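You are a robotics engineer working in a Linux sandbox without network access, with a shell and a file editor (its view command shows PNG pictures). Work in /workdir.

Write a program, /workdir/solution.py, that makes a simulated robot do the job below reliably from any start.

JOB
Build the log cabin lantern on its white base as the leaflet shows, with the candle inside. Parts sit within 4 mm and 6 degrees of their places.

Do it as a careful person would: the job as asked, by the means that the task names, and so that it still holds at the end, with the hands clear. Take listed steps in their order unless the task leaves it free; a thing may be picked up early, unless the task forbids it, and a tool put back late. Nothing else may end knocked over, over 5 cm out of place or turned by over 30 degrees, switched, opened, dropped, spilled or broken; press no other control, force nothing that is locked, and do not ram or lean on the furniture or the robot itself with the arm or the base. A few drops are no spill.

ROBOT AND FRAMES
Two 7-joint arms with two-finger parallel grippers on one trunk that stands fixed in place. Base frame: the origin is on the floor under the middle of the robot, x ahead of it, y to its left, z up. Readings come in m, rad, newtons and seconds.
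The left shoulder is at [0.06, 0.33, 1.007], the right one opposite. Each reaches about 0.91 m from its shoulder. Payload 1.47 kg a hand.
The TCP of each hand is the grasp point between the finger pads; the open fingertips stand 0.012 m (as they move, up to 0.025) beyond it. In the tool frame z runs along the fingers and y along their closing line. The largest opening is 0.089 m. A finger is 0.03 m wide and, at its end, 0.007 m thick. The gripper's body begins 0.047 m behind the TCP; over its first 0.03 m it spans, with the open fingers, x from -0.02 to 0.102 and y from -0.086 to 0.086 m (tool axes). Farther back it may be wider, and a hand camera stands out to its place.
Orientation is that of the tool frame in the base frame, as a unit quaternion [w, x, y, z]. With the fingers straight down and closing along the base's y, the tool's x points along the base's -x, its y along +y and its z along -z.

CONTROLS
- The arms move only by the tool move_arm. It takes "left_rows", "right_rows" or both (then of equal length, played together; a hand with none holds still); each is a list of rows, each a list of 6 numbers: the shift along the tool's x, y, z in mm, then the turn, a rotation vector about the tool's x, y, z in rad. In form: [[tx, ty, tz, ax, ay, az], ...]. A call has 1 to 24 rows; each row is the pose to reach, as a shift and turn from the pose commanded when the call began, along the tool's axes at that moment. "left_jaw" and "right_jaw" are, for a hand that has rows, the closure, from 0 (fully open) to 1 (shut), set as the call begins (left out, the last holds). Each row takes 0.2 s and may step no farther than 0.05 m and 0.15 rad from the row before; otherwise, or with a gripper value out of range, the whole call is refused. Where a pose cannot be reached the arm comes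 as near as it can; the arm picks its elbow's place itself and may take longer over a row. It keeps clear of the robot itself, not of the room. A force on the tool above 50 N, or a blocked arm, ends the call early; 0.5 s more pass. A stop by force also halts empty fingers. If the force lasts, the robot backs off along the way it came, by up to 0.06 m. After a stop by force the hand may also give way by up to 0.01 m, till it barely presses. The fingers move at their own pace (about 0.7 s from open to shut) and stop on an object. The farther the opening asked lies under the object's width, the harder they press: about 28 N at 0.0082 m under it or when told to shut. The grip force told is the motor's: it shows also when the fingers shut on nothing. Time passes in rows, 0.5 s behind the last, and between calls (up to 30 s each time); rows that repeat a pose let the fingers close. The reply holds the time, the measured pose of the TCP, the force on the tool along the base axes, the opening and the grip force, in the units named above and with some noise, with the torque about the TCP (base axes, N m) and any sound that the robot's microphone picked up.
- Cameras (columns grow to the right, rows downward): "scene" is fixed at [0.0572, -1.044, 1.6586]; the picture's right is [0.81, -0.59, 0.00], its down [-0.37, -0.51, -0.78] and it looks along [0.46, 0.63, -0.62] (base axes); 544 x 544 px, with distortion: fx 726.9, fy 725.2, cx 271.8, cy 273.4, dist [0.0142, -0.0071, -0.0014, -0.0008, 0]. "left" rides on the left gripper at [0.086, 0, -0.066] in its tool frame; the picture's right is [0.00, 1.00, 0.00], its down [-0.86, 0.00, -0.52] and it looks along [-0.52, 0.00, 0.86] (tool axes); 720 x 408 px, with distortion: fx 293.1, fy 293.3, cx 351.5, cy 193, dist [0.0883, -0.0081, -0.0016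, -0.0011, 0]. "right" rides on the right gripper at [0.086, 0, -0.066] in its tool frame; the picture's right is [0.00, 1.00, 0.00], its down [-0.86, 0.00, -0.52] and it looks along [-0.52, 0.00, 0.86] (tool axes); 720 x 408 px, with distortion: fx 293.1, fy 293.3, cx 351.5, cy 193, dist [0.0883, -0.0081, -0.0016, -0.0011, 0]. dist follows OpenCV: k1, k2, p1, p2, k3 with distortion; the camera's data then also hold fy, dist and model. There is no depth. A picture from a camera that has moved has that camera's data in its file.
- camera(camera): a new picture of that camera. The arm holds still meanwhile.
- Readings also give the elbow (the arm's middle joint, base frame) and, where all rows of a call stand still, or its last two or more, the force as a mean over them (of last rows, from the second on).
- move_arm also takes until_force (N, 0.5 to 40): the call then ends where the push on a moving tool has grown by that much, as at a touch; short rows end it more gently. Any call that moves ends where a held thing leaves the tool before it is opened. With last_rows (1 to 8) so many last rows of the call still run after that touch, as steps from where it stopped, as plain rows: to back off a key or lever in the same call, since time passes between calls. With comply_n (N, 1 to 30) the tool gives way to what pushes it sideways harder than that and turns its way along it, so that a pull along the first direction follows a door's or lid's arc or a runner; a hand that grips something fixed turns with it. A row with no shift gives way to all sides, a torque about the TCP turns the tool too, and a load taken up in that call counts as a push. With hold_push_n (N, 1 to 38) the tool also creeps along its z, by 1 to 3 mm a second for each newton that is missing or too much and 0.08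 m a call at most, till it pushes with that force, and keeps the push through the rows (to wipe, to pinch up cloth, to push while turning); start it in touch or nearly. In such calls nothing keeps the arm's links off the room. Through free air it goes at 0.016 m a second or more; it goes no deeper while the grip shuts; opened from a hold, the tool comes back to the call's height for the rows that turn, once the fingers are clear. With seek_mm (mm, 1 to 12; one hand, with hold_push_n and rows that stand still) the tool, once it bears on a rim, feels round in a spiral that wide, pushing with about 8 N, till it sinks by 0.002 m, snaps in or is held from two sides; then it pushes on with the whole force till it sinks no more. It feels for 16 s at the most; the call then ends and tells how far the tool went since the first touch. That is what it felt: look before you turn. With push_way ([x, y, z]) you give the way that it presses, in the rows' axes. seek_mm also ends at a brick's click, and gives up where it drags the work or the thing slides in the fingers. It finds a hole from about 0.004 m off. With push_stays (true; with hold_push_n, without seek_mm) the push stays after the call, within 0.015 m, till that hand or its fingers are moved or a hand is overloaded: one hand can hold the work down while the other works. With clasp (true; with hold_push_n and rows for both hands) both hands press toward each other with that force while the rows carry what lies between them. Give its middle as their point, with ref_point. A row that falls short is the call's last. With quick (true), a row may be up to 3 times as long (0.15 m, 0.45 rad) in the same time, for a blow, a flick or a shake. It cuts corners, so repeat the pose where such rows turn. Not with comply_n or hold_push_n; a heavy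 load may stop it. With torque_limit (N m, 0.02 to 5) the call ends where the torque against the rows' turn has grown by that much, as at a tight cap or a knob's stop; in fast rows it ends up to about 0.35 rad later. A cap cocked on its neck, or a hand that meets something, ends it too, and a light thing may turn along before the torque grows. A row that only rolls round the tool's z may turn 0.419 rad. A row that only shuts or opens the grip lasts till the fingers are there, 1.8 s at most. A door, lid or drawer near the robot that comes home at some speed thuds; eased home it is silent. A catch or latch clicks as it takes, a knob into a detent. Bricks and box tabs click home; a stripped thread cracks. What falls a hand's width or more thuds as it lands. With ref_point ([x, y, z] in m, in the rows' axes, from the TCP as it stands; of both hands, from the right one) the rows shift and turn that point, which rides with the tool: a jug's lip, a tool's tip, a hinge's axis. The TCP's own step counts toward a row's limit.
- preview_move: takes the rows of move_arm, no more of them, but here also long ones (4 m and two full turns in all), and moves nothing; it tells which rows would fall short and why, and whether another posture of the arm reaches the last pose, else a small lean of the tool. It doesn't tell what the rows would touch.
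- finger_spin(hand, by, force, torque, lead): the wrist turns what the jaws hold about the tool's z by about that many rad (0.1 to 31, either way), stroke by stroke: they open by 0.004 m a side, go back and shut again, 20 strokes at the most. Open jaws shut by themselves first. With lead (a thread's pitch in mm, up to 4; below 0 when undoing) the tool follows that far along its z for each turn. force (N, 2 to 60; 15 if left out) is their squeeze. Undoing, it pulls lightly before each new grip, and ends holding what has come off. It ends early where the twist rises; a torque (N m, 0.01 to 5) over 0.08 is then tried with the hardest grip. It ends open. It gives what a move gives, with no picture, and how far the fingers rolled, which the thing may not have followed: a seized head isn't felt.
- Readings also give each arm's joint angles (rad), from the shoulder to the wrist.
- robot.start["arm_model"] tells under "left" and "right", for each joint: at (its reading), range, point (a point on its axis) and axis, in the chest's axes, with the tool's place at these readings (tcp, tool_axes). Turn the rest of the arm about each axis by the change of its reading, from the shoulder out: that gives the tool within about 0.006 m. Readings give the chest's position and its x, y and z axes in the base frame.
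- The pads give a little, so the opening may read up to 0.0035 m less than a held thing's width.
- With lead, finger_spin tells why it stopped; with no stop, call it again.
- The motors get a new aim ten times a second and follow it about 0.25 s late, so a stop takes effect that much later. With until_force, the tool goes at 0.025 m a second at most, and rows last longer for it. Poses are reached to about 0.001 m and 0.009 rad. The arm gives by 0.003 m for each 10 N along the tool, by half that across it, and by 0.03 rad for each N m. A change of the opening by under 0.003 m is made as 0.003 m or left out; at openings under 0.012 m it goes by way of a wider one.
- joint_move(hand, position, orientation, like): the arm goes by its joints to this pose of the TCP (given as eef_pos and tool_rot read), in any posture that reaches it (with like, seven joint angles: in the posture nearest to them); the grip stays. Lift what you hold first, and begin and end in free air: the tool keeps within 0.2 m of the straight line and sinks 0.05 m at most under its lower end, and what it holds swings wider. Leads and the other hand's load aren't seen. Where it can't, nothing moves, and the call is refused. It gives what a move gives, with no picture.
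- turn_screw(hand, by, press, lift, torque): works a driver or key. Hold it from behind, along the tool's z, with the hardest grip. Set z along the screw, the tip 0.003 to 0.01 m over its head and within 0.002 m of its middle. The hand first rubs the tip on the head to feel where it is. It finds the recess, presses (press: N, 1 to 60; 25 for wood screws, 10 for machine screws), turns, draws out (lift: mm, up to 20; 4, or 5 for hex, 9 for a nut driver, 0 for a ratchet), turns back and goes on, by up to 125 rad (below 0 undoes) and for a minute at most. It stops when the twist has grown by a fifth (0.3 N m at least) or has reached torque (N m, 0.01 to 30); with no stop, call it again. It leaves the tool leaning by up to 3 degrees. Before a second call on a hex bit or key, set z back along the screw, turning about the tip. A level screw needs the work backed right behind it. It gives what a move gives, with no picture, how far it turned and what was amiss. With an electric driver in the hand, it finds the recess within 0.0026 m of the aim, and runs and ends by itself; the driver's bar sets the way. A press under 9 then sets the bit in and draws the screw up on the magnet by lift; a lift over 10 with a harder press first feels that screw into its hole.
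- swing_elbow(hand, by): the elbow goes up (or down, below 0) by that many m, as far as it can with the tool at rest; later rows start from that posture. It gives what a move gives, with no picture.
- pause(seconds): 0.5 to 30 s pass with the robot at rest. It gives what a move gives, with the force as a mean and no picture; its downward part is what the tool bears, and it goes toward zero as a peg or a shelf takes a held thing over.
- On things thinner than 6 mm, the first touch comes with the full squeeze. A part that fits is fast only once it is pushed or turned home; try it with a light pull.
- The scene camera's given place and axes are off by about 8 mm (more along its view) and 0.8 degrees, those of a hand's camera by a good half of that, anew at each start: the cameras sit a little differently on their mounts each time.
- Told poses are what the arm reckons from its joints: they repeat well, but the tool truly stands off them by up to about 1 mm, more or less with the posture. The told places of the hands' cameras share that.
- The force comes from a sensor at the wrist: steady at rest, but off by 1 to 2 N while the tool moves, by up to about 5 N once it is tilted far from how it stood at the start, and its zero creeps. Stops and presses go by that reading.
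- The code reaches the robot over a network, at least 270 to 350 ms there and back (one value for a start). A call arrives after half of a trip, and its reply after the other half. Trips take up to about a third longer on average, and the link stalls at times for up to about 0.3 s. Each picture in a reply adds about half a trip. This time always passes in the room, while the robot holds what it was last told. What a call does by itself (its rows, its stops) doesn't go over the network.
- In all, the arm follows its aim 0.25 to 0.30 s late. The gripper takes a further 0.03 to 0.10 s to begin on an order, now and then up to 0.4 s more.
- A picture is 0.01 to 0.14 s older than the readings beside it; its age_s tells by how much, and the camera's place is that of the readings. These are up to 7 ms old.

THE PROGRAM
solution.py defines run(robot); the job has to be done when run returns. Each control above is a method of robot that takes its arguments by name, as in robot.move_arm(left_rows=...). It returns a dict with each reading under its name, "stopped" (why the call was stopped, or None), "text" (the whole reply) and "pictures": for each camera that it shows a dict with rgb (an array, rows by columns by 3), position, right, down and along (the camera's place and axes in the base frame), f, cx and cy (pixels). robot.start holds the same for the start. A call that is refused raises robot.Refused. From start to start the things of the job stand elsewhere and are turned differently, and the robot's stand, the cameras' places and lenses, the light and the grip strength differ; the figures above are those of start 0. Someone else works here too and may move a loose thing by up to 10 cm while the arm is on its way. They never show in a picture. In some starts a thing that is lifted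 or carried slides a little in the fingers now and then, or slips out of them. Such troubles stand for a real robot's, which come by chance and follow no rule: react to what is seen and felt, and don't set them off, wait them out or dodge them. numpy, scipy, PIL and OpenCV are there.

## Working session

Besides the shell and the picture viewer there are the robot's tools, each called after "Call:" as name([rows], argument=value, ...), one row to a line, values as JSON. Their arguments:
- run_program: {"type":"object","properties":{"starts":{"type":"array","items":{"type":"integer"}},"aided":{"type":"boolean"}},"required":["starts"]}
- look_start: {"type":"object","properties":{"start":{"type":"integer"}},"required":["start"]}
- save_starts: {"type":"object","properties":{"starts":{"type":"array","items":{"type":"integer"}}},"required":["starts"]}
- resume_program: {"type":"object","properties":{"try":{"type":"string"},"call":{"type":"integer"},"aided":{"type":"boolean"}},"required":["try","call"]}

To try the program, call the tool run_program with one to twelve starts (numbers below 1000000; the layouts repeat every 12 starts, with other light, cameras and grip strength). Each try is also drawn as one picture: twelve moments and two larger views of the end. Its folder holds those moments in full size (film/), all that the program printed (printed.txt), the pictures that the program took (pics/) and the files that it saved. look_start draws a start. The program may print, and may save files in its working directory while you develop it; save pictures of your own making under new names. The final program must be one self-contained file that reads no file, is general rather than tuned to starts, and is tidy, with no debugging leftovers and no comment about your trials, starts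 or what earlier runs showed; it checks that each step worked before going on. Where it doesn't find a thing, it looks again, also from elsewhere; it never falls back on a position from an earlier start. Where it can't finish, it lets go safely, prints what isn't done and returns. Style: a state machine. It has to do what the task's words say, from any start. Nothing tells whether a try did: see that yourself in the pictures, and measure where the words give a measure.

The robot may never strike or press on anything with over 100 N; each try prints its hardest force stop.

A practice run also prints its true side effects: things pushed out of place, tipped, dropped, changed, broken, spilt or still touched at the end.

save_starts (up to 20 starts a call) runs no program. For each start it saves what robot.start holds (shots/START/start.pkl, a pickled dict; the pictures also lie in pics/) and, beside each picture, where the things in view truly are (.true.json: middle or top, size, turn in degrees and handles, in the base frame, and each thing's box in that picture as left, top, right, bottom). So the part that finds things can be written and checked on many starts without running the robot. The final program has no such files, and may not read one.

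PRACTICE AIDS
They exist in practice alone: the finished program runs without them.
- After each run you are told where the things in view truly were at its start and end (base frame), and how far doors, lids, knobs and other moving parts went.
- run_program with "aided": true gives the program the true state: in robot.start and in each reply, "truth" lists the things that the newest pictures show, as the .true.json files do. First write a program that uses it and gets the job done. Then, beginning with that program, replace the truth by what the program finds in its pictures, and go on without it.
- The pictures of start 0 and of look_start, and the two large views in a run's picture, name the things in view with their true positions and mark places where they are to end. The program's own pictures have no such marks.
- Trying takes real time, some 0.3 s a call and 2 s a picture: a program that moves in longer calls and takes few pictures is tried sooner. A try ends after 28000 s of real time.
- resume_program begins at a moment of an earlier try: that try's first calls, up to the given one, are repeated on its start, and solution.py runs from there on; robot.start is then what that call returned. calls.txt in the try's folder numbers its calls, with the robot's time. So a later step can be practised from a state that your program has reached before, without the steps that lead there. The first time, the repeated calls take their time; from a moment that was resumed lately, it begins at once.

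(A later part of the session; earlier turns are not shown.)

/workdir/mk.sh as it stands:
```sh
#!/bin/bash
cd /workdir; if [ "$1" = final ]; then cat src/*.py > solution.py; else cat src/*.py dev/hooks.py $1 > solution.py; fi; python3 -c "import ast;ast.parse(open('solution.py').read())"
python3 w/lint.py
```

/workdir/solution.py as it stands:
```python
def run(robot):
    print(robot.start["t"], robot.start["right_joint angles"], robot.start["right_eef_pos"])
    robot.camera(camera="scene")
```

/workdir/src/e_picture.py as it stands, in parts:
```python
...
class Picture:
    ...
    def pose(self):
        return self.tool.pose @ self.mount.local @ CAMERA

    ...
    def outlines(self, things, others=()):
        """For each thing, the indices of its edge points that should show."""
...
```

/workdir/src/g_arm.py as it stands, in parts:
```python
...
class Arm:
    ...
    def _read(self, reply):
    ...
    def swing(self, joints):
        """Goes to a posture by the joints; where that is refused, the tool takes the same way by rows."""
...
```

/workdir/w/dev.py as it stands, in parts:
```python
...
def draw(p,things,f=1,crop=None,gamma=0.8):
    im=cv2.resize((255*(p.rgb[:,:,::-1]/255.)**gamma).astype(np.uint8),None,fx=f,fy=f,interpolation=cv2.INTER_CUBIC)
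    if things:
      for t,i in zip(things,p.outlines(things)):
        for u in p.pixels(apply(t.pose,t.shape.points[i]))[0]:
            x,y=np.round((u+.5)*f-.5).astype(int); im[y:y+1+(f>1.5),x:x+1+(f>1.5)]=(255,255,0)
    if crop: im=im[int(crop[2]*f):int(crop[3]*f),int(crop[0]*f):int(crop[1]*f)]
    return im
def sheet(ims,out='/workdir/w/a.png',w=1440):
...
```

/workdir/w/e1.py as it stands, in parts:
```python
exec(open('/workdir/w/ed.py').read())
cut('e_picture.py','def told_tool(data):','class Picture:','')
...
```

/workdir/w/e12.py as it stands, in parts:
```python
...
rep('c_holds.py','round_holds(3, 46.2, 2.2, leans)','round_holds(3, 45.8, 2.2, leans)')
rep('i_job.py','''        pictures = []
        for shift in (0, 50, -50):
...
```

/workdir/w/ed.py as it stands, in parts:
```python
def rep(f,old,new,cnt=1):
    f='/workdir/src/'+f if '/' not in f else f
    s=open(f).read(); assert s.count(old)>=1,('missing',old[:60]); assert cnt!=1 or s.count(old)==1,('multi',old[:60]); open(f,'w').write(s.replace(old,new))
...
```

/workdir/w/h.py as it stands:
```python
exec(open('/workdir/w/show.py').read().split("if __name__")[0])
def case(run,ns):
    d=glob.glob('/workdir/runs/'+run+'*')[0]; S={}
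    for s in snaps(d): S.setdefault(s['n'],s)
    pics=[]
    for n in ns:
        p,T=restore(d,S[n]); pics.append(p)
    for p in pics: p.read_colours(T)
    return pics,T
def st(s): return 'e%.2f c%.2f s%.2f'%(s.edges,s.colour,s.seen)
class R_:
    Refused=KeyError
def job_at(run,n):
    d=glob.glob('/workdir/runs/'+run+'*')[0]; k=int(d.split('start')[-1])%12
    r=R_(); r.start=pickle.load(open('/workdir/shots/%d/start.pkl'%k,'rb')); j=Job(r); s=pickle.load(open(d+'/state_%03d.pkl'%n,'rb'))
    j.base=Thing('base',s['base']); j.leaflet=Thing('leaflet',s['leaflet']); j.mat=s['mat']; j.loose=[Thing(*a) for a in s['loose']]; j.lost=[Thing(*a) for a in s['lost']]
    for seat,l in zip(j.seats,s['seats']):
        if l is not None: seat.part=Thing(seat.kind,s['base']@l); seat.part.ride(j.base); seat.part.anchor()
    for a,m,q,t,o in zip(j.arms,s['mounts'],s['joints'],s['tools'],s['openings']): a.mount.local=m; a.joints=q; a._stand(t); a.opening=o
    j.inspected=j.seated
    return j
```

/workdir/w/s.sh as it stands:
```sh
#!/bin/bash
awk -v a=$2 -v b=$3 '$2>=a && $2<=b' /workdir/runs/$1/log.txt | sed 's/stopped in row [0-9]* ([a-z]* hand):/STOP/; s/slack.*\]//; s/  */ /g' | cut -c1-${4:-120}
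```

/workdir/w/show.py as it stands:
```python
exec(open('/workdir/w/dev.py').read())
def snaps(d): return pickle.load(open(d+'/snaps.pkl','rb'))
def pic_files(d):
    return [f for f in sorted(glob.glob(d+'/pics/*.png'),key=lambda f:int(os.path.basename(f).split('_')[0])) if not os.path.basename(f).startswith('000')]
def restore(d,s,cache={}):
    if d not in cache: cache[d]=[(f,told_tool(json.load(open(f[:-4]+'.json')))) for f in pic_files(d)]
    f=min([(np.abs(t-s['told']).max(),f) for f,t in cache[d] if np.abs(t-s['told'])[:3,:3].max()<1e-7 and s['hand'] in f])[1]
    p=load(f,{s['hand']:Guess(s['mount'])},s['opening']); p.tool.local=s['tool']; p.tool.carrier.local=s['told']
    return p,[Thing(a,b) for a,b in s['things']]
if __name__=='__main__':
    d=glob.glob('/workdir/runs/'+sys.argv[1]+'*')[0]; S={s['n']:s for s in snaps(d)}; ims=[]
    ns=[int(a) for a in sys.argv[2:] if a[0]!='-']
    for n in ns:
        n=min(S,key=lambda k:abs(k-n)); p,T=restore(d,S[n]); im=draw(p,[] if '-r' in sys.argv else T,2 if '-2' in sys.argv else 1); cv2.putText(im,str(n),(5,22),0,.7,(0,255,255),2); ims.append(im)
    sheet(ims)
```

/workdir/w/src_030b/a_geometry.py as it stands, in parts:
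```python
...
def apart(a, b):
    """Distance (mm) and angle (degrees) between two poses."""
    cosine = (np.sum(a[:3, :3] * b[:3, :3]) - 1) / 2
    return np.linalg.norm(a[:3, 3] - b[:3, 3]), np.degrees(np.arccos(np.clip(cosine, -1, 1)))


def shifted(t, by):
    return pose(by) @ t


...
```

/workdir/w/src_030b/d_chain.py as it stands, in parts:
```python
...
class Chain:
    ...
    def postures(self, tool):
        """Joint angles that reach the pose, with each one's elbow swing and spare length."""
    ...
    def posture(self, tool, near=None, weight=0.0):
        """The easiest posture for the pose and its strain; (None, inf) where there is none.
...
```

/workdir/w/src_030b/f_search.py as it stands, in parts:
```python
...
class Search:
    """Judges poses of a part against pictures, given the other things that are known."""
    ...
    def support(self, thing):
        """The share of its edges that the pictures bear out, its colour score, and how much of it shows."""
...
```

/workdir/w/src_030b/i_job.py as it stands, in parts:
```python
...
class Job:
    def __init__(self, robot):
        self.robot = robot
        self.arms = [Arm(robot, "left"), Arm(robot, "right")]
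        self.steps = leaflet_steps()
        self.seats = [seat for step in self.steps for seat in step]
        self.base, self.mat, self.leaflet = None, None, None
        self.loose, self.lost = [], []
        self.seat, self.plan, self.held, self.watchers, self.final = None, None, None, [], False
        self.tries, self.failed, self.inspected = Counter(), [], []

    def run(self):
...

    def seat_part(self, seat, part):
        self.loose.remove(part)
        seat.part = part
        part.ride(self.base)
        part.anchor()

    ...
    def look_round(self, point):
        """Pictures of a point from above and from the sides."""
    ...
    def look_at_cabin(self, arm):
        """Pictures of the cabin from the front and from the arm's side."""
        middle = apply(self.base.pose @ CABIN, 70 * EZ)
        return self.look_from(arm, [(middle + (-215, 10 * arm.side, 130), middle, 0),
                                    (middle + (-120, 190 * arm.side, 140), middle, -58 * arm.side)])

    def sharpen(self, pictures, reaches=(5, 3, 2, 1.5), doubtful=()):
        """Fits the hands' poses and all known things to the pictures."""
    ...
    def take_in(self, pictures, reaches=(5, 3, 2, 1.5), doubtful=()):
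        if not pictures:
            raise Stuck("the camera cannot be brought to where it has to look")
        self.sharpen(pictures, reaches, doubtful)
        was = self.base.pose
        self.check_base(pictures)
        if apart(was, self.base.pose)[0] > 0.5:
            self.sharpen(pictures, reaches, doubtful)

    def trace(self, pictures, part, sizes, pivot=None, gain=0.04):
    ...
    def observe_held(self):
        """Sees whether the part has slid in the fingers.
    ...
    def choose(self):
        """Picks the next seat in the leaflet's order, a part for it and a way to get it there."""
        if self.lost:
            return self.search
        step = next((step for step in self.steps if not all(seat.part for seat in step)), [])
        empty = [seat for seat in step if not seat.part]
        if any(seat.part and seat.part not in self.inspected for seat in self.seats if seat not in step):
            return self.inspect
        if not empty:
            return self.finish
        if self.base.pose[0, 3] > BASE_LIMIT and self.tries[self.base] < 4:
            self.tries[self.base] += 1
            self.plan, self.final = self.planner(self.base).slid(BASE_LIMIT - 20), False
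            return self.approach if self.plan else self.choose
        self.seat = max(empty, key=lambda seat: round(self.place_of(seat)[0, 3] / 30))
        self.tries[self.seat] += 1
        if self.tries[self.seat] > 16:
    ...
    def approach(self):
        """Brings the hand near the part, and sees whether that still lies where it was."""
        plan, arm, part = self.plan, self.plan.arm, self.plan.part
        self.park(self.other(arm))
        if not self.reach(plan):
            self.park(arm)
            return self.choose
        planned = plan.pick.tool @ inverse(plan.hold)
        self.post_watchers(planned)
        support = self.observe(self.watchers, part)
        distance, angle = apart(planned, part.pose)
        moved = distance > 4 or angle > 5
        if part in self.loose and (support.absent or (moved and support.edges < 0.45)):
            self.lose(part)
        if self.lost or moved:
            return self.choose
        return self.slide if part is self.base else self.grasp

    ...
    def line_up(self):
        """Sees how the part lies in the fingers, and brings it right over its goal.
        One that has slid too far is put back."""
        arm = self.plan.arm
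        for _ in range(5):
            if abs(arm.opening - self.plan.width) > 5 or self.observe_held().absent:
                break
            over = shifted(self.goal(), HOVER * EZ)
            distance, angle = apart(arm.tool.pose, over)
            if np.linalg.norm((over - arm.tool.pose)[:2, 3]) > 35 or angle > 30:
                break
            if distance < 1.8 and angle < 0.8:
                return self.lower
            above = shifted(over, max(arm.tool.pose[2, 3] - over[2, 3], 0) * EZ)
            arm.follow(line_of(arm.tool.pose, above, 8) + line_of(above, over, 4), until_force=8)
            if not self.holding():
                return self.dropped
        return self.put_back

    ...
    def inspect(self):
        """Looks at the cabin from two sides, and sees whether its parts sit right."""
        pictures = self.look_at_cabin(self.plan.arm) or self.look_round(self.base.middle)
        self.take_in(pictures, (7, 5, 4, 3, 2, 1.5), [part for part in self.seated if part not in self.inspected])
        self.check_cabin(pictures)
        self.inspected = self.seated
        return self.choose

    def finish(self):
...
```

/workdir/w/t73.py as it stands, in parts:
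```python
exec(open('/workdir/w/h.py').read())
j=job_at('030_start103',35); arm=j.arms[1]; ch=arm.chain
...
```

```bash
cd /workdir; sed -n 101,355p src/f_search.py
```

```text
class Search:
    """Judges poses of a part against pictures, given the other things that are known."""

    chance = np.random.default_rng(0)

    def __init__(self, pictures, known):
        self.pictures, self.known = pictures, list(known)
        self.drawn = [picture.render(known)[:2] for picture in pictures]

    def add(self, thing):
        self.known.append(thing)
        for picture, (depth, colour) in zip(self.pictures, self.drawn):
            new_depth, new_colour, _ = picture.render([thing])
            colour[new_depth < depth] = new_colour[new_depth < depth]
            np.minimum(depth, new_depth, out=depth)

    def colour_score(self, shape, poses, count=160):
        """How well each pose's skin matches unexplained colour, and how many views' worth of it shows.

        Grey stands out from the mat only where it faces up, and shaded white or cream looks like it.
        """
        skin, facing, colours = shape.skin[:count], shape.facing[:count], shape.colours[:count]
        total, seen = np.zeros((2, len(poses)))
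        for picture, (depth, colour) in zip(self.pictures, self.drawn):
            into = (inverse(picture.pose) @ poses).astype(np.float32)
            middles = into[:, :3, :3] @ shape.middle + into[:, :3, 3]
            near = np.flatnonzero(np.all(np.abs(middles[:, :2]) < middles[:, 2:] * [1.2, 0.7] + shape.radius, 1))
            turns = into[near, :3, :3].transpose(0, 2, 1)
            points = skin.astype(np.float32) @ turns + into[near, None, :3, 3]
            area = np.maximum(-np.sum(facing.astype(np.float32) @ turns * unit(points), 2), 0)
            area *= (colours != GREY) | (poses[near, 2, :3] @ facing.T > 0.4)
            pixels, inside = picture.project(points)
            u, v = np.where(inside[..., None], pixels / 2 + 0.5, 0).astype(int).transpose(2, 0, 1)
            gap, odds = depth[v, u] - points[..., 2], picture.odds[colours, v, u]
            explained = (colour[v, u] == colours) | (np.isin(colour[v, u], (WHITE, CREAM)) & (colours == GREY))
            odds = np.where(explained, np.where(gap < 6, -0.5, np.minimum(odds, 0.4)), odds)
            share = area * inside * (gap > -4) / (area.sum(1, keepdims=True) + 1e-6)
            total[near] += np.sum(share * odds, 1)
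            seen[near] += share.sum(1)
        return total / (seen + 0.15), seen

    @staticmethod
    def _lay(shape, poses, relief):
        """Raises or lowers each pose till the part touches the height map.

        Gives the poses, and by how far each one's middle overhangs what would bear it.
        """
        points = shape.cloud[::len(shape.cloud) // 300 + 1] @ poses[:, :3, :3].transpose(0, 2, 1)
        gaps = points[..., 2] + poses[:, 2:3, 3] - relief[cells_of(points + poses[:, None, :3, 3])]
        poses = poses.copy()
        poses[:, 2, 3] -= gaps.min(1)
        points -= (poses[:, :3, :3] @ shape.skin.mean(0))[:, None]
        slack = 6 * (gaps - gaps.min(1, keepdims=True))
        borne = np.min([(points @ way - slack).max(1) for way in circle(1, 0, sides=12)], axis=0)
        return poses, np.maximum(-borne - 5, 0)

    def _scatter(self, kind, count, lying):
        """Random poses that put a point of the part on a pixel of its colour."""
        shape, chance, rays = shape_of(kind), self.chance, []
        for picture, (depth, colour) in zip(self.pictures, self.drawn):
            spots = (picture.odds[shape.colour] > 0.6) & (colour != BLACK) & (colour != shape.colour)
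            spots &= (colour == MAT) | (lying == "piled")
            ways = picture.rays[ndimage.binary_erosion(spots)] @ picture.pose[:3, :3].T
            rays.append(np.c_[np.tile(picture.pose[:3, 3], (len(ways), 1)), ways][ways[:, 2] < -0.2])
        rays = np.vstack(rays)
        if not len(rays):
            return np.zeros((0, 4, 4))
        eyes, ways = np.split(chance.choice(rays, count), 2, axis=1)
        poses = from_twists(chance.uniform(0, 2 * np.pi, (count, 1)) * np.r_[0, 0, 0, EZ])
        if lying == "piled":
            tilts = chance.normal(size=(count, 6)) * spread(0, (40, 40, 0)) * chance.random((count, 1)) ** 2
            poses = poses @ from_twists(tilts)
        if lying != "upright":
            fallen = chance.random(count) < (0.6 if lying == "piled" else 1)
            poses[fallen] = poses[fallen] @ chance.choice(rests_of(kind), fallen.sum())
        poses[:, 2, 3] += TABLE + (lying == "piled") * 160 * chance.random(count) ** 1.5
        anchors = chance.choice(shape.skin[shape.colours == shape.colour], count)
        anchors = np.einsum("nij,nj->ni", poses[:, :3, :3], anchors) + poses[:, :3, 3]
        poses[:, :3, 3] += eyes + ways * (anchors[:, 2:] - eyes[:, 2:]) / ways[:, 2:] - anchors
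        return poses

    def propose(self, kind, allowed, lying, count=4):
        """The best few distinct poses by colour, among those whose middles `allowed` accepts.

        A part may be sought lying "upright" or "fallen" on the table, or "piled" on anything.
        """
        shape, piled = shape_of(kind), lying == "piled"
        relief = ndimage.grey_erosion(ndimage.grey_closing(height_map(self.known), 5), 2) if piled else None

        def judge(poses, samples):
            poses, overhangs = self._lay(shape, poses, relief) if piled else (poses, 0)
            middles = poses[:, :3, :3] @ shape.middle + poses[:, :3, 3]
            refused = ~allowed(middles) | (middles[:, 0] > FARTHEST)
            scores, seen = self.colour_score(shape, poses, samples)
            return poses, scores * seen / (seen + 0.5 * piled + 1e-6) - overhangs / 200 - refused

        poses = self._scatter(kind, 200000 if piled else 20000, lying)
        middles = poses[:, :3, :3] @ shape.middle + poses[:, :3, 3]
        chosen = allowed(middles) & (middles[:, 0] < FARTHEST)
        if piled:
            highest = ndimage.maximum_filter(relief, int(shape.radius))[cells_of(middles)]
            chosen &= highest > np.maximum(middles[:, 2] - 40, TABLE)
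        poses = poses[chosen][:{"upright": 700, "fallen": 1500, "piled": 12000}[lying]]
        if not len(poses):
            return []
        poses, scores = judge(poses, 80)
        freedom = np.r_[1, 1, 0, np.array([2 * piled, 2 * piled, 1]) / shape.radius] * np.sqrt(shape.radius / 80)
        for size, keep in ((14, 24), (12, 20), (10, 16), (7, 12), (5, 8), (3, 5), (2, 3), (1.2, 2)) * (1 + piled):
            poses = self._distinct(shape, poses, scores, (keep + count) * (1 + 2 * piled))
            moves = from_twists((self.chance.normal(size=(len(poses), 16, 6)) * size * freedom
                                 * (np.arange(16) > 0)[:, None]).reshape(-1, 6))
            poses = np.repeat(poses, 16, axis=0)
            middles = poses[:, :3, :3] @ shape.middle + poses[:, :3, 3]
            moves[:, :3, 3] += middles - np.einsum("nij,nj->ni", moves[:, :3, :3], middles)
            poses, scores = judge(moves @ poses, 160)
        return list(self._distinct(shape, poses[scores > 0.05], scores[scores > 0.05], count))

    @staticmethod
    def _distinct(shape, poses, scores, count):
        poses = poses[np.argsort(-scores)]
        marks = np.c_[poses[:, :3, :3] @ shape.middle + poses[:, :3, 3], 25 * poses[:, :3, 2], 25 * poses[:, 2, 0]]
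        chosen, left = [], np.arange(len(poses))
        while len(left) and len(chosen) < count:
            chosen.append(left[0])
            left = left[np.linalg.norm(marks[left] - marks[left[0]], axis=1) > 6 + shape.radius / 4]
        return poses[chosen]

    def align(self, thing, sizes, pivot=None):
        """Moves a thing, by up to about twice these sizes of twist about a pivot, onto edges and colour."""
        shape, views = thing.shape, []
        pivot = pose(shape.middle) if pivot is None else pivot
        for picture in self.pictures:
            index = picture.outlines([thing], self.known)[0]
            lengthwise = np.abs(shape.tangents[index, 0]) > 0.999
            index = np.r_[index[lengthwise][:50], index[~lengthwise][:70]]
            if len(index) > 10:
                ends = apply(thing.pose, shape.points[index] + 0.5 * np.array([[[0]], [[1]]]) * shape.tangents[index])
                x, y = unit(np.diff(picture.pixels(ends)[0], axis=0)[0]).T
                views.append((picture, shape.points[index], np.c_[y * y - x * x, -2 * x * y]))
        if not views:
            return
        twists = np.zeros((1, 6))
        for scale, children, keep in ((1, 500, 12), (0.4, 30, 8), (0.2, 30, 4), (0.1, 30, 2), (0.04, 40, 1)):
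            steps = self.chance.normal(size=(len(twists), children, 6)) * (np.arange(children) > 0)[:, None]
            twists = (twists[:, None] + steps * scale * sizes).reshape(-1, 6)
            poses = thing.pose @ pivot @ from_twists(twists) @ inverse(pivot)
            edges = 0
            for picture, points, directions in views:
                into = inverse(picture.pose) @ poses
                pixels = picture.project(points @ into[:, :3, :3].transpose(0, 2, 1) + into[:, None, :3, 3])[0]
                edges += np.sum(cv2.remap(picture.grain, pixels.astype(np.float32), None, cv2.INTER_LINEAR)
                                * directions, axis=(1, 2))
            scores = edges / sum(len(view[1]) for view in views) + 0.7 * self.colour_score(shape, poses)[0]
            scores -= 0.006 * np.sum((twists / np.maximum(sizes, 1e-6)) ** 2, 1)
            best = np.argsort(-scores)[:keep]
            twists = twists[best]
        thing.put(poses[best[0]])

    def settle(self, thing, lying):
        """Sharpens a rough pose and gives its support."""
        if lying == "piled":
            self.align(thing, spread(3, (10, 3, 3)))
        elif lying == "upright":
            self.align(thing, spread((4, 2, 0), (0, 0, 2)))
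        else:
            self.align(thing, spread(1.5, (6, 1.5, 1.5)))
        sizes = spread((2, 2, 0.2), (0.1, 0.1, 2)) if lying == "upright" else spread(1.5, (8, 2, 2))
        fit(self.pictures, [thing], {thing: sizes}, (3, 2, 1.5), self.known)
        return self.support(thing)

    def find_roll(self, log):
        """A log can lie rolled by any angle: sets the one at which its ends and notches match best."""
        def score(trial):
            total = 0
            for picture in self.pictures:
                index = picture.outlines([trial], self.known)[0]
                index = index[np.abs(trial.shape.points[index, 0]) > trial.shape.radius - 40]
                if len(index) > 3:
                    _, _, offsets, weights = picture.match(trial, index, 2)
                    total += np.sum(weights * np.exp(-(offsets / 0.9) ** 2) - 0.25)
            return total

        trials = [log]
        for roll in range(0, 180, 10):
            trials.append(Thing(log.kind, pose(-COURSE * EZ)))
            axis = trials[-1].carrier = Guess(log.pose @ pose(COURSE * EZ) @ turn(EX, roll))
            fit(self.pictures, trials[-1:], {axis: spread(1, (4, 0.5, 0.5))}, (3, 2, 1.5), self.known)
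        alike = np.array([abs(trial.pose[:3, 2] @ log.pose[:3, 2]) > 0.99 for trial in trials])
        best = np.argmax([score(trial) for trial in trials] + 8 * alike)
        if not alike[best]:
            log.put(trials[best].pose)

    def collect(self, kinds, allowed, lying, hints=()):
        """Finds as many as it can of the listed kinds, best supported first, and adds them to the known.

        Where there are hints, only poses near those are tried.
        """
        pool = [Thing(hint.kind, hint.pose) for hint in hints] or [
            Thing(kind, place) for kind in dict.fromkeys(kinds)
            for place in self.propose(kind, allowed, lying, kinds.count(kind) + (2 if lying == "upright" else 5))]
        supports = {thing: self.settle(thing, lying) for thing in pool}
        supports.update({hint: self.support(hint) for hint in hints})
        wanted, found = list(kinds), []
        for thing in sorted(supports, key=lambda t: -supports[t].worth):
            if not (supports[thing].convinces(0.1) and self.support(thing).convinces(0.1)):
                continue
            rivals = {thing: self.support(thing)}
            if LOOK_ALIKES.get(thing.kind) in wanted:
                for x in (-20, 20):
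                    rival = Thing(LOOK_ALIKES[thing.kind], thing.pose @ pose(x * EX))
                    rivals[rival] = self.settle(rival, lying)
            if lying == "upright":
                rivals = {t: s for t, s in rivals.items() if allowed(apply(t.pose, 0.9 * t.shape.corners)).all()}
            else:
                rivals = {t: s for t, s in rivals.items() if at_rest(t, self.known)}
            best = max(rivals, key=lambda t: rivals[t].worth, default=None)
            if best and best.kind in wanted and rivals[best].convinces():
                if best.kind.endswith("log"):
                    self.find_roll(best)
                wanted.remove(best.kind)
                found.append(best)
                self.add(best)
        return found

    def support(self, thing):
        """The share of its edges that the pictures bear out, its colour score, and how much of it shows."""
        hits, counts = np.zeros(2), np.zeros(2)
        for picture in self.pictures:
            index = picture.outlines([thing], self.known)[0]
            if len(index) > 5:
                _, _, offsets, weights = picture.match(thing, index, 2)
                lengthwise = (np.abs(thing.shape.tangents[index, 0]) > 0.999).astype(int)
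                hits += np.bincount(lengthwise, np.minimum(2 * weights, 1) * (np.abs(offsets) < 0.9), 2)
                counts += np.bincount(lengthwise, minlength=2)
        share = np.min((hits + 10 * hits.sum() / (counts.sum() + 10)) / (counts + 10))
        colour, seen = self.colour_score(thing.shape, thing.pose[None], 600)
        return Support(share, colour[0], seen[0])


@dataclass
class Support:
    edges: float
    colour: float
    seen: float

    @property
    def worth(self):
        return self.edges + 0.5 * self.colour

    def convinces(self, grace=0.0):
        return self.edges + grace >= 0.45 and self.worth + grace >= 0.75 and self.seen > 0.3

    @property
    def absent(self):
        return self.seen > 0.2 and self.worth < 0.5
```

```bash
cd /workdir; grep -H "BASE" runs/02[1-9]*/log.txt runs/030*/log.txt | cut -c1-160
```

```text
runs/021_start26/log.txt: 356 164   BASE [0. 0. 0. 0. 0. 0.]
runs/022_start1/log.txt:1388 575   BASE [ 0.6 -0.8 -0.1  0.  -0.  -0.3]
runs/022_start1/log.txt:1401 581   BASE [-4.3  1.9 -0.5 -0.  -0.1  1.1]
runs/023_start3/log.txt:1407 638   BASE [0. 0. 0. 0. 0. 0.]
runs/024_start10/log.txt:1210 541   BASE [0. 0. 0. 0. 0. 0.]
runs/024_start10/log.txt:1215 544   BASE [0. 0. 0. 0. 0. 0.]
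runs/024_start7/log.txt: 204  87   BASE [-0.7  0.1  0.  -0.  -0.  -0.1]
runs/025_start12/log.txt:  85  29   BASE [18.9 67.  -0.5 -0.  -0.  -0.1]
runs/025_start14/log.txt: 370 149   BASE [-2. -0.  0. -0.  0.  0.]
runs/025_start16/log.txt:  87  29   BASE [19.5 87.  -0.6  0.   0.  -1.1]
runs/028_start16/log.txt: 151  54   BASE [ 0.6 13.4  0.1 -0.   0.  -1.3]
runs/028_start16/log.txt: 188  71   BASE [ 0.6  4.5  0.3 -0.  -0.  -2.1]
runs/030_start102/log.txt: 635 280   BASE [-10.5  -4.6  -0.   -0.    0.    0.6]
runs/030_start102/log.txt: 682 304   BASE [11.9  0.2 -0.  -0.   0.   0.1]
runs/030_start103/log.txt: 666 303   BASE [-5.  52.3 -0.  -0.  -0.  14.1]
runs/030_start103/log.txt: 704 321   BASE [0. 0. 0. 0. 0. 0.]
runs/030_start103/log.txt: 711 324   BASE [0. 0. 0. 0. 0. 0.]
runs/030_start103/log.txt: 742 336   BASE [0. 0. 0. 0. 0. 0.]
runs/030_start103/log.txt: 748 339   BASE [0. 0. 0. 0. 0. 0.]
runs/030_start103/log.txt: 898 391   BASE [ 0.  -7.4 -0.  -0.   0.  -0.1]
runs/030_start104/log.txt:1114 504   BASE [0. 0. 0. 0. 0. 0.]
runs/030_start107/log.txt: 204  85   BASE [-2.6 -0.  -0.1  0.  -0.  -0. ]
runs/030_start107/log.txt: 774 335   BASE [-0.5 -0.7 -0.6 -0.  -0.   0. ]
```

```bash
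cd /workdir; w/s.sh 030_start102 268 310 150 2>/dev/null | grep -v "^ *[0-9]* *[0-9]* *\(move\|join\)" | head -40; w/s.sh 030_start103 384 396 150 | head -30
```

```text
 604 268 see gable e0.88 c0.77 s0.99 moved [-0.8 -0.2 0.2 0. -0. -0. ] 
 604 268 seated gable [-1. -0.1 0.2 0. -0. -0.3]
 604 268 CHOOSE
 604 268 INSPECT
 622 276 insp ok gable [-0.5 -0.2 0.7 -0.1 -0.1 -0.2] e0.87 c0.78 s1.88 abs 1.7
 622 276 insp ok gable [-0.6 -0.1 0.5 -0.1 0. 0.2] e0.84 c0.64 s1.89 abs 0.8
 622 276 CHOOSE
 622 276 plan ridge [ 829.2 -323.7 739.6] STAGE [ 640. -340. 740.] right z [ 3. -0. -9.] [ 3. -0. -9.] w 8 at [ 0. 0.8 55.4] cost 6.2 cpu 0.4
 622 276 APPROACH
 635 280 BASE [-10.5 -4.6 -0. -0. 0. 0.6]
 635 280 see ridge e0.82 c0.75 s0.84 moved [ 0.4 0.9 -0.1 -0.2 0. -0.1] 
 635 280 GRASP
 640 282 CARRY
 645 284 LINE_UP
 645 285 see ridge e0.78 c0.78 s0.82 moved [-0.1 -0.2 -0.5 -0.4 -0. 0. ] 
 648 287 see ridge e0.78 c0.78 s0.82 moved [-0.1 -0.2 -0.5 -0.4 -0. 0. ] 
 648 287 LOWER
 653 288 height 0.3
 653 288 RELEASE
 656 291 see ridge e0.81 c0.74 s0.87 moved [-0.5 0.2 -0. -0.1 0. -0.1] 
 656 291 CHOOSE
 656 291 plan ridge [ 640.5 -340.2 740. ] final [733. 11.8 861.6] right z [ 0. 8. -6.] [-0. 8. -6.] w 18 at [-25.7 -0. 32.5] cost 1.2 cpu 0.0
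 656 291 APPROACH
 664 295 see ridge e0.65 c0.79 s0.82 moved [ 0.1 -0.8 -0.6 -0.2 -0.3 0.3] 
 664 295 GRASP
 669 297 CARRY
 682 302 LINE_UP
 682 304 BASE [11.9 0.2 -0. -0. 0. 0.1]
 682 304 see ridge e0.81 c0.77 s1.55 moved [ 0. -0.7 0.6 -0.5 0.3 0.1] 
 689 307 see ridge e0.82 c0.77 s1.52 moved [ 0.1 0.2 -0.3 0.3 -0. -0. ] 
 689 307 LOWER
 695 308 height 0.5
 695 310 see ridge e0.78 c0.72 s1.40 moved [ 0.1 0.1 -0.1 0.1 -0.1 -0. ] 
 695 310 CENTRE
 867 385 join r 0 [ 635.9 -154.5 911.7] F [ 0.4 -0.2 -0.2] w88.8 
 867 386 gather upright []
 867 386 gather piled []
 867 386 gather fallen []
 867 386 gather piled [('gable', array([ 806.6, -172.2, 789.2]), array([-0.3, 0. , -0.9]), 'e0.80 c0.66')]
 867 386 CHOOSE
 867 386 plan gable [748. 23. 809.9] STAGE [700. 160. 740.] left z [ 5. 1. -9.] [ 5. 0. -9.] w 22.2 at [-7.7 -0. 56.9] cost 0.9 cpu 0.1
 867 386 APPROACH
 892 387 join r 0 [ 449.6 -450.3 979.8] F [ 0.6 -0.3 0.3] w88.8 
 893 388 move l 1 [450. 450. 979.6] F [ 0.4 -0.4 0.2] w31.4 
 897 389 join l 0 [741.1 20.7 987.1] F [ 0.7 -0.8 0.3] w31.4 
 898 390 join l 0 [740.4 20.6 927.5] F [ 0.7 -0.3 0.5] w31.4 
 898 391 BASE [ 0. -7.4 -0. -0. 0. -0.1]
 898 391 see gable e0.99 c0.83 s1.00 moved [-0. 0.2 0.8 0.1 0.1 -0.1] 
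 898 391 GRASP
 904 392 move l 19 [741. 21.7 867. ] F [ 0.7 -0.6 0. ] w31.4 
 905 393 move l 1 [741. 22. 867.1] F [ 0.5 -0.5 0.5] w22.6 
 905 393 CARRY
 908 394 move l 9 [741.5 21.5 937.4] F [ 0.6 -0.5 -0.9] w22.6 
 910 395 join l 0 [716.7 90.6 981.4] F [ 0.9 -0.6 -0.6] w22.6 
 911 396 join l 0 [692.7 159.4 866.7] F [ 0.4 -0.5 -1.4] w22.6 
 911 396 LINE_UP
```

```bash
cd /workdir; export OMP_NUM_THREADS=1; cat > w/t74.py <<'EOF'
exec(open('/workdir/w/h.py').read())
ims=[]
for run,ns in (('030_start102',[280]),('030_start102',[303,304]),('030_start103',[391]),('030_start103',[302,303]),('030_start107',[85]),('025_start14',[149]),('025_start12',[29]),('028_start16',[54]),('028_start16',[71])):
    try: pics,T=case(run,ns)
    except Exception as e: print(run,ns,'x',repr(e)); continue
    base=T[0]; s=Search(pics,T[1:]).support(base); print(run,ns,st(s),[len(p.outlines([base],T[1:])[0]) for p in pics],[round(np.linalg.norm(p.pose[:3,3]-base.middle)) for p in pics])
    if ns in([280],[391]): ims.append(draw(pics[0],T))
sheet(ims)
EOF
python3 w/t74.py
```

```text
030_start102 [280] e0.89 c0.38 s0.12 [74] [382]
030_start102 [303, 304] e0.74 c-0.13 s0.21 [116, 331] [298, 300]
030_start103 [391] e0.93 c-0.15 s0.28 [318] [290]
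030_start103 [302, 303] x KeyError(302)
030_start107 [85] e0.83 c0.48 s0.32 [520] [165]
025_start14 [149] e0.96 c0.39 s0.27 [357] [198]
025_start12 [29] e0.90 c0.73 s0.64 [673] [156]
028_start16 [54] e0.77 c0.70 s0.83 [1034] [299]
028_start16 [71] e0.76 c0.75 s0.83 [997] [296]
```

View /workdir/w/a.png

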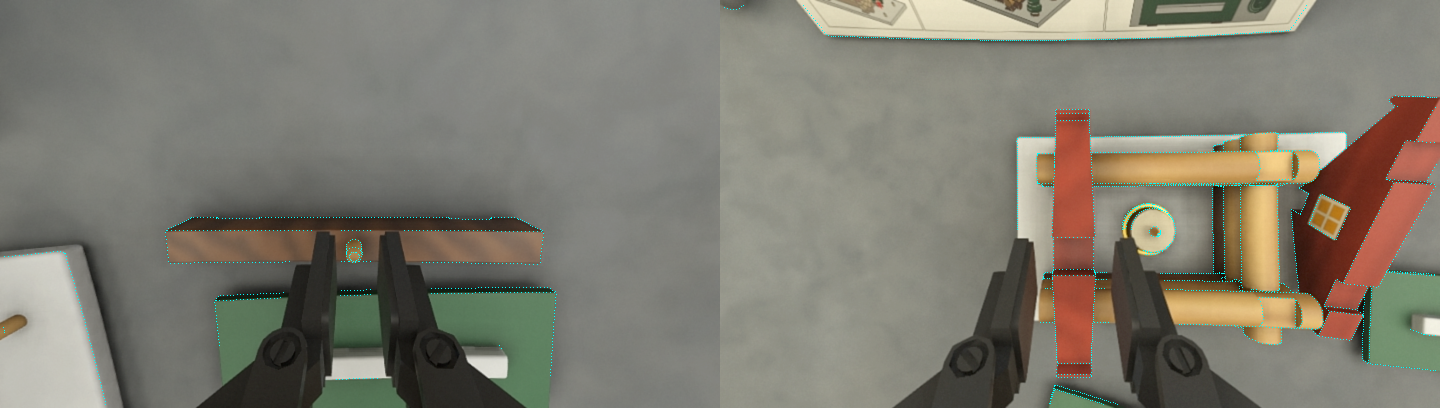

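```bash
cd /workdir; export OMP_NUM_THREADS=1; cat > w/e2.py <<'EOF'
exec(open('/workdir/w/ed.py').read())
rep('i_job.py','''        self.tries, self.failed, self.inspected = Counter(), [], []
''','''        self.tries, self.failed, self.inspected, self.jolted = Counter(), [], [], False
''')
rep('i_job.py','''        if apart(was, self.base.pose)[0] > 0.5:
            self.sharpen(pictures, reaches, doubtful)
''','''        distance, angle = apart(was, self.base.pose)
        if distance > 0.5 or angle > 0.5:
            self.sharpen(pictures, reaches, doubtful)
        if self.seated and (distance > 5 or angle > 3):
            self.inspected, self.jolted = [], True
''')
rep('i_job.py','''        if any(seat.part and seat.part not in self.inspected for seat in self.seats if seat not in step):
            return self.inspect
''','''        earlier = [seat.part for seat in self.seats if seat.part and seat not in step]
        if self.jolted or any(part not in self.inspected for part in earlier):
            return self.inspect
''')
rep('i_job.py','''    def seat_part(self, seat, part):
''','''    def unsafe_to_build(self):
        """Whether the planned part should wait till the cabin, which has been shifted, is inspected."""
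        return self.jolted and self.final and self.tries[self.seat] < 3

    def seat_part(self, seat, part):
''')
rep('i_job.py','''        if self.lost or moved:
            return self.choose
''','''        if self.lost or moved or self.unsafe_to_build():
            return self.choose
''')
rep('i_job.py','''            if abs(arm.opening - self.plan.width) > 5 or self.observe_held().absent:
                break
''','''            if abs(arm.opening - self.plan.width) > 5 or self.observe_held().absent or self.unsafe_to_build():
                break
''')
rep('i_job.py','''        pictures = self.look_at_cabin(self.plan.arm) or self.look_round(self.base.middle)
''','''        pictures = self.look_at_cabin(self.plan.arm if self.plan else self.arms[0]) or self.look_round(self.base.middle)
''')
rep('i_job.py','''        self.inspected = self.seated
        return self.choose
''','''        self.inspected, self.jolted = self.seated, False
        return self.choose
''')
EOF
python3 w/e2.py; ./mk.sh; awk 'length>120' src/*.py; cat w/lint.py | head -30; cat dev/push.py; cat dev/chaos.py
```

```text
defined twice []
unused []
long [] lines 2388
import ast,collections,sys,re
src=''.join(open(f).read() for f in sorted(__import__('glob').glob('/workdir/src/*.py'))); t=ast.parse(src); c=collections.Counter()
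for n in t.body:
    if isinstance(n,(ast.FunctionDef,ast.ClassDef)): c[n.name]+=1
    elif isinstance(n,ast.Assign):
        for x in ast.walk(n.targets[0]):
            if isinstance(x,ast.Name): c[x.id]+=1
print('defined twice',[k for k,v in c.items() if v>1])
for n in ast.walk(t):
    if isinstance(n,ast.ClassDef):
        m=collections.Counter(f.name for f in n.body if isinstance(f,ast.FunctionDef)); d=[k for k,v in m.items() if v>1]
        if d: print(n.name,d)
names=set(c)|{n.name for n in ast.walk(t) if isinstance(n,ast.FunctionDef)}
print('unused',[k for k in names if len(re.findall(r'\b%s\b'%k,src))<2])
print('long',[i+1 for i,l in enumerate(src.split('\n')) if len(l)>120], 'lines',src.count('\n'))
_ch = Job.choose; _PS = {'n': 0}; _rng = np.random.default_rng()
def choose(self):
    if self.lost: return self.search
    if not _PS['n']:
        _PS['n'] = 1; _PS['leave'] = self.base.pose[0, 3] < 714
        room = Room(self.besides(self.base)); b = self.base
        for dx in range(100, 30, -5):
            goal = shifted(b.pose, (dx, _rng.uniform(-25, 10), 0))
            if room.gap(goal, b.shape.solids, 20, False) > 8: break
        self.plan = self.planner(b).best(b.pose, goal[None], np.zeros(1), holds_of('base')); self.final = False
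        _log('  PUSH', b.pose[:3, 3], goal[:3, 3]); return self.approach
    if _PS['leave'] or len(self.inspected) >= 1: return self.finish
    return _ch(self)
choose.__name__ = 'choose'; Job.choose = choose
_rng = np.random.default_rng(); _carry = Job.carry; _P = CHAOS_P
def carry(self):
    plan, arm = self.plan, self.plan.arm
    if _rng.random() > _P(self) or self.tries[self.seat] > 2 or plan.pick.aloft: return _carry(self)
    arm.go(shifted(arm.tool.pose, plan.pick.loaded[:3, 3] - plan.pick.tool[:3, 3]), 8)
    route = Router(Room(self.besides(self.held)), arm, self.held, 10).route(arm.joints, plan.drop.loaded_joints)
    if not route or not self.holding(): return _carry(self)
    way = [arm.joints] + route; s = (1 - _rng.random() ** 2 * .8) * len(route); i = min(int(s), len(route) - 1)
    for q in way[1:i + 1]: arm.swing(q)
    arm.swing(way[i] + (s - i) * (way[i + 1] - way[i]))
    _log('  CHAOS', plan.part.kind, self.held.middle)
    arm.go(arm.tool.pose @ from_twist(_rng.normal(size=6) * spread(4, 4)), 4, until_force=5)
    arm.follow([shifted(arm.tool.pose, (0, 0, 8 * k)) for k in (1, 2)], min(plan.width + 8, WIDEST))
    arm.set_opening(0)
    return self.dropped
Job.carry = carry
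```

```bash
cd /workdir; export OMP_NUM_THREADS=1; w/s.sh 030_start103 280 304 130; cat w/t72.py; cat w/t73.py
```

```text
 614 280 move r 15 [ 716.6 -110. 865.7] F [0.4 0. 0.5] w22.6 STOP the force on the tool changed by as much as was asked; the
 614 280 height 0.5
 614 280 CENTRE
 614 280 RELEASE
 615 281 move r 1 [ 716.5 -110. 865.7] F [0.4 0. 0.1] w31.1 
 618 282 move r 7 [ 715.8 -110.6 915.3] F [0.4 0.2 0. ] w31.1 
 618 283 see gable e0.92 c0.76 s0.99 moved [-0.4 -0.1 0.2 0. 0. 0.4] 
 618 283 seated gable [ 0.2 -0.1 0.2 0. 0. 0.5]
 618 283 CHOOSE
 618 283 INSPECT
 620 284 join r 0 [ 643.4 -77.6 1092.7] F [-0.1 0. 0.4] w31.1 
 623 285 join r 0 [572. -43.8 870.2] F [0.1 0.3 0.3] w31.1 
 625 286 move r 1 [572.3 -43.8 870.4] F [0. 0.3 0.4] w88.8 
 628 288 join r 0 [ 571.9 -43.4 1029.8] F [0. 0.4 0.3] w88.8 
 635 289 join r 0 [ 636.7 -176.7 969.2] F [ 0.5 0.5 -0.1] w88.8 
 637 290 join r 0 [ 636.7 -175.8 878.6] F [0.6 0.4 0.1] w88.8 
 637 291 insp ok dark log [ 0.4 0.9 -0.3 -1.6 -0. 0.3] e0.20 c0.62 s0.56 abs 1.3
 637 291 insp ok short log [-0.7 0. 0.2 1.2 -0.2 0. ] e0.53 c0.29 s0.50 abs 0.9
 637 291 insp ok short log [-0.1 0.2 0.3 1.1 -0.1 0.1] e0.53 c0.20 s0.26 abs 0.4
 637 291 insp ok gable [-0.3 0.4 0.2 0.2 -0. -0.2] e0.81 c0.71 s1.83 abs 0.5
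 637 291 insp ok gable [ 0. 0.3 0.4 0. -0. 0.6] e0.82 c0.75 s1.84 abs 0.4
 637 291 CHOOSE
 637 291 plan ridge [ 878.2 -295.3 739.2] STAGE [ 600. -340. 740.] right z [ 6. -1. -8.] [ 6. 0. -8.] w 8 at [-2.7 -4.7 55.6] cost
 637 291 APPROACH
 642 292 move r 1 [ 636.7 -175.8 878.9] F [0.6 0.5 0. ] w16.3 
 644 293 join r 0 [ 636.8 -176.1 924.3] F [ 0.5 0.4 -0.2] w16.3 
 650 294 join r 0 [ 792.8 -298.4 884.6] F [ 0.2 -0.1 0.1] w16.3 
 652 295 join r 0 [ 873. -294.7 824.3] F [0.3 0. 0.2] w16.3 
 652 296 see ridge e0.62 c0.65 s0.49 moved [-0. -0.9 -0. -0. 0. 0.4] 
 652 296 GRASP
 655 297 move r 10 [ 871.2 -294.5 794.5] F [0.6 0.8 1.4] w16.6 
 657 298 move r 1 [ 871.3 -294.4 794.3] F [ 0.3 -0.5 0.9] w8.1 
 657 298 CARRY
 659 299 move r 7 [ 871. -295.5 844. ] F [ 0.4 -0.1 -0.4] w8.1 
 662 300 join r 0 [ 594.4 -340.3 845.3] F [ 0.5 -0.2 -0.4] w8.1 
 662 300 LINE_UP
 662 301 see ridge e0.73 c0.50 s0.51 moved [ 0.3 -0.3 -2. -0.3 -0.5 -0.4] 
 666 302 move r 10 [ 594.2 -339.3 811.6] F [ 0.3 0. -0.3] w8.1 
 666 303 BASE [-5. 52.3 -0. -0. -0. 14.1]
 666 303 see ridge e0.75 c0.56 s0.52 moved [ 0.5 -0.3 -1.3 -0.6 -0.6 -0.4] 
 666 303 LOWER
 671 304 move r 18 [ 594.1 -339.5 794.5] F [ 0.2 -0.2 0.5] w8.1 STOP the force on the tool changed by as much as was asked; the
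 671 304 height -0.3
 671 304 RELEASE
exec(open('/workdir/w/h.py').read())
def stray(chain,a,b):
    pts=np.array([chain.place(q)[0][:3,3] for q in np.linspace(a,b,13)]); ch=np.linspace(pts[0],pts[-1],30)
    return np.linalg.norm(pts[:,None]-ch,axis=2).min(1).max(), ch[:,2].min()-pts[:,2].min()
N=Counter(); T0=time.process_time()
for run in sys.argv[1:]:
  for f in sorted(glob.glob('/workdir/runs/'+run+'/state_*.pkl')):
    n=int(f[-7:-4]); j=job_at(run,n)
    def travel(arm,joints):
        room=Room(j.things+[j.other(arm).body()]); ends=(arm.joints,joints)
        way=Router(room,arm,None,18).route(*ends) or Router(room,arm,None,10).route(*ends) or Router(room,arm,None,10).roundabout(*ends)
        N['routes']+=1
        if not way: N['none']+=1; return False
        for a,b in zip([arm.joints]+way,way):
            dv,sk=stray(arm.chain,a,b); N['legs']+=1
            if dv>200 or sk>50: N['bad']+=1; print(run,n,arm.name,'dev %.0f sink %.0f'%(dv,sk),arm.chain.place(a)[0][:3,3],arm.chain.place(b)[0][:3,3],flush=True)
        arm.joints=joints; arm._stand(arm.chain.place(joints)[0]); return True
    j.travel=travel
    for a in j.arms: a.set_opening=lambda o,a=a:setattr(a,'opening',o); a.look=lambda o:type('P',(),{'read_colours':lambda s,t:0})()
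    if j.lost: continue
    keep=[(a.joints,a.tool.pose,a.opening) for a in j.arms]
    if j.choose().__name__=='approach': j.park(j.other(j.plan.arm)); j.reach(j.plan)
    for a,(q,t,o) in zip(j.arms,keep): a.joints=q; a._stand(t); a.opening=o
    a=max(j.arms,key=lambda a:apart(a.tool.pose,a.park)[0]); j.look_at_cabin(a)
print(N,time.process_time()-T0)
exec(open('/workdir/w/h.py').read())
j=job_at('030_start103',35); arm=j.arms[1]; ch=arm.chain
print([(t.kind,t.middle) for t in j.loose if t.kind=='tree'])
middle = apply(j.base.pose @ CABIN, 70 * EZ)
V=[arm.view(middle + (-215, 10 * arm.side, 130), middle, 0),arm.view(middle + (-120, 190 * arm.side, 140), middle, -58 * arm.side)]
qa=ch.posture(V[0],arm.joints,.1)[0]; qb=ch.posture(V[1],qa,.1)[0]
A=shifted(V[0],160*EZ); B=shifted(V[1],90*EZ)
tree=[t for t in j.loose if t.kind=='tree'][0]
sh=np.zeros(3)
for it in range(6):
    a=ch.posture(shifted(A,sh),qa,6)[0]; b=ch.posture(shifted(B,sh),qb,6)[0]
    if a is None or b is None: print('none',sh); break
    path=[ch.place(q)[0] for q in np.linspace(a,b,41)]
    tips=np.array([apply(p,np.array([0,0,20.])) for p in path]); low=tips[tips[:,2].argmin()]
    print(sh,low,a,b)
    sh=sh+.8*(np.r_[tree.middle[:2],740+62]-low)
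R=Room([t for t in j.things if t is not tree]); R2=Room([tree])
print([round(R.gap(p,hand_solids(10))) for p in path]); print([round(R2.gap(p,hand_solids(10),table=False)) for p in path]); print(path[0][:3,3],path[-1][:3,3])
def pq(q):
    P=ch.place(q)[0]; return dict(hand='right',position=(P[:3,3]/1000).tolist(),orientation=np.roll(Rotation.from_matrix(P[:3,:3]).as_quat(),1).tolist(),like=q.tolist())
open('/workdir/w/x_tree.py','w').write('''def run(robot):
    robot.move_arm(right_rows=[[0]*6], right_jaw=0.9)
    for m in %r:
        r = robot.joint_move(**m); print(r["t"], r["right_joint angles"], r["stopped"], [l for l in r["text"].split("\\n") if "sound" in l.lower()])
        robot.camera(camera="scene")
'''%[pq(a),pq(b)])
```

```bash
cd /workdir; export OMP_NUM_THREADS=1; cat > dev/x2.py <<'EOF'
def run(robot):
    job = Job(robot); arm = job.arms[1]; ch = arm.chain; rng = np.random.default_rng(1)
    L = job.arms[0]; L.swing(L.chain.posture(shifted(L.park, (0, 100, 100)), L.joints, .1)[0])
    def stray(a, b):
        pts = np.array([ch.place(q)[0][:3, 3] for q in np.linspace(a, b, 25)]); c = np.linspace(pts[0], pts[-1], 60)
        return np.linalg.norm(pts[:, None] - c, axis=2).min(1).max(), c[:, 2].min() - pts[:, 2].min(), pts[:, 2].min(), pts[:, 0].min()
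    t = robot.pause(seconds=.5)['t']
    for k in range(36):
        for _ in range(3000):
            view = arm.view((rng.uniform(500, 680), rng.uniform(-420, -100), rng.uniform(1120, 1220)), (730, rng.uniform(-300, -50), 1020), rng.choice([0, 58, 70, -30]))
            J = ch.postures(view)[0]
            if not len(J): continue
            q = ch.posture(view, J[rng.integers(len(J))], .3)[0]
            s = stray(arm.joints, q)
            if s[2] > 860 and s[3] > 330 and (s[0] > 230 or s[1] > 70) == (k % 2 == 1) and np.abs(q - arm.joints).max() > (1 if k else 0): break
        else: continue
        place = ch.place(q)[0]; t = robot.pause(seconds=.5)['t']; d = q - arm.joints
        try:
            r = robot.joint_move(hand='right', position=(place[:3, 3] / 1000).tolist(), orientation=np.roll(Rotation.from_matrix(place[:3, :3]).as_quat(), 1).tolist(), like=q.tolist())
        except robot.Refused as e:
            print('dev %3.0f sink %3.0f' % s[:2], 'REFUSED', str(e)[:200]); continue
        arm._read(r)
        print('dev %3.0f sink %3.0f' % s[:2], 'max %.2f norm %.2f t %.1f' % (np.abs(d).max(), np.linalg.norm(d), r['t'] - t), 'miss %.2f' % np.abs(arm.joints - q).max(), d, r['stopped'], r['text'][:200].split('\n')[0] if k < 4 else '')
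EOF
./mk.sh dev/x2.py
```

```text
defined twice []
unused []
long [] lines 2388
```

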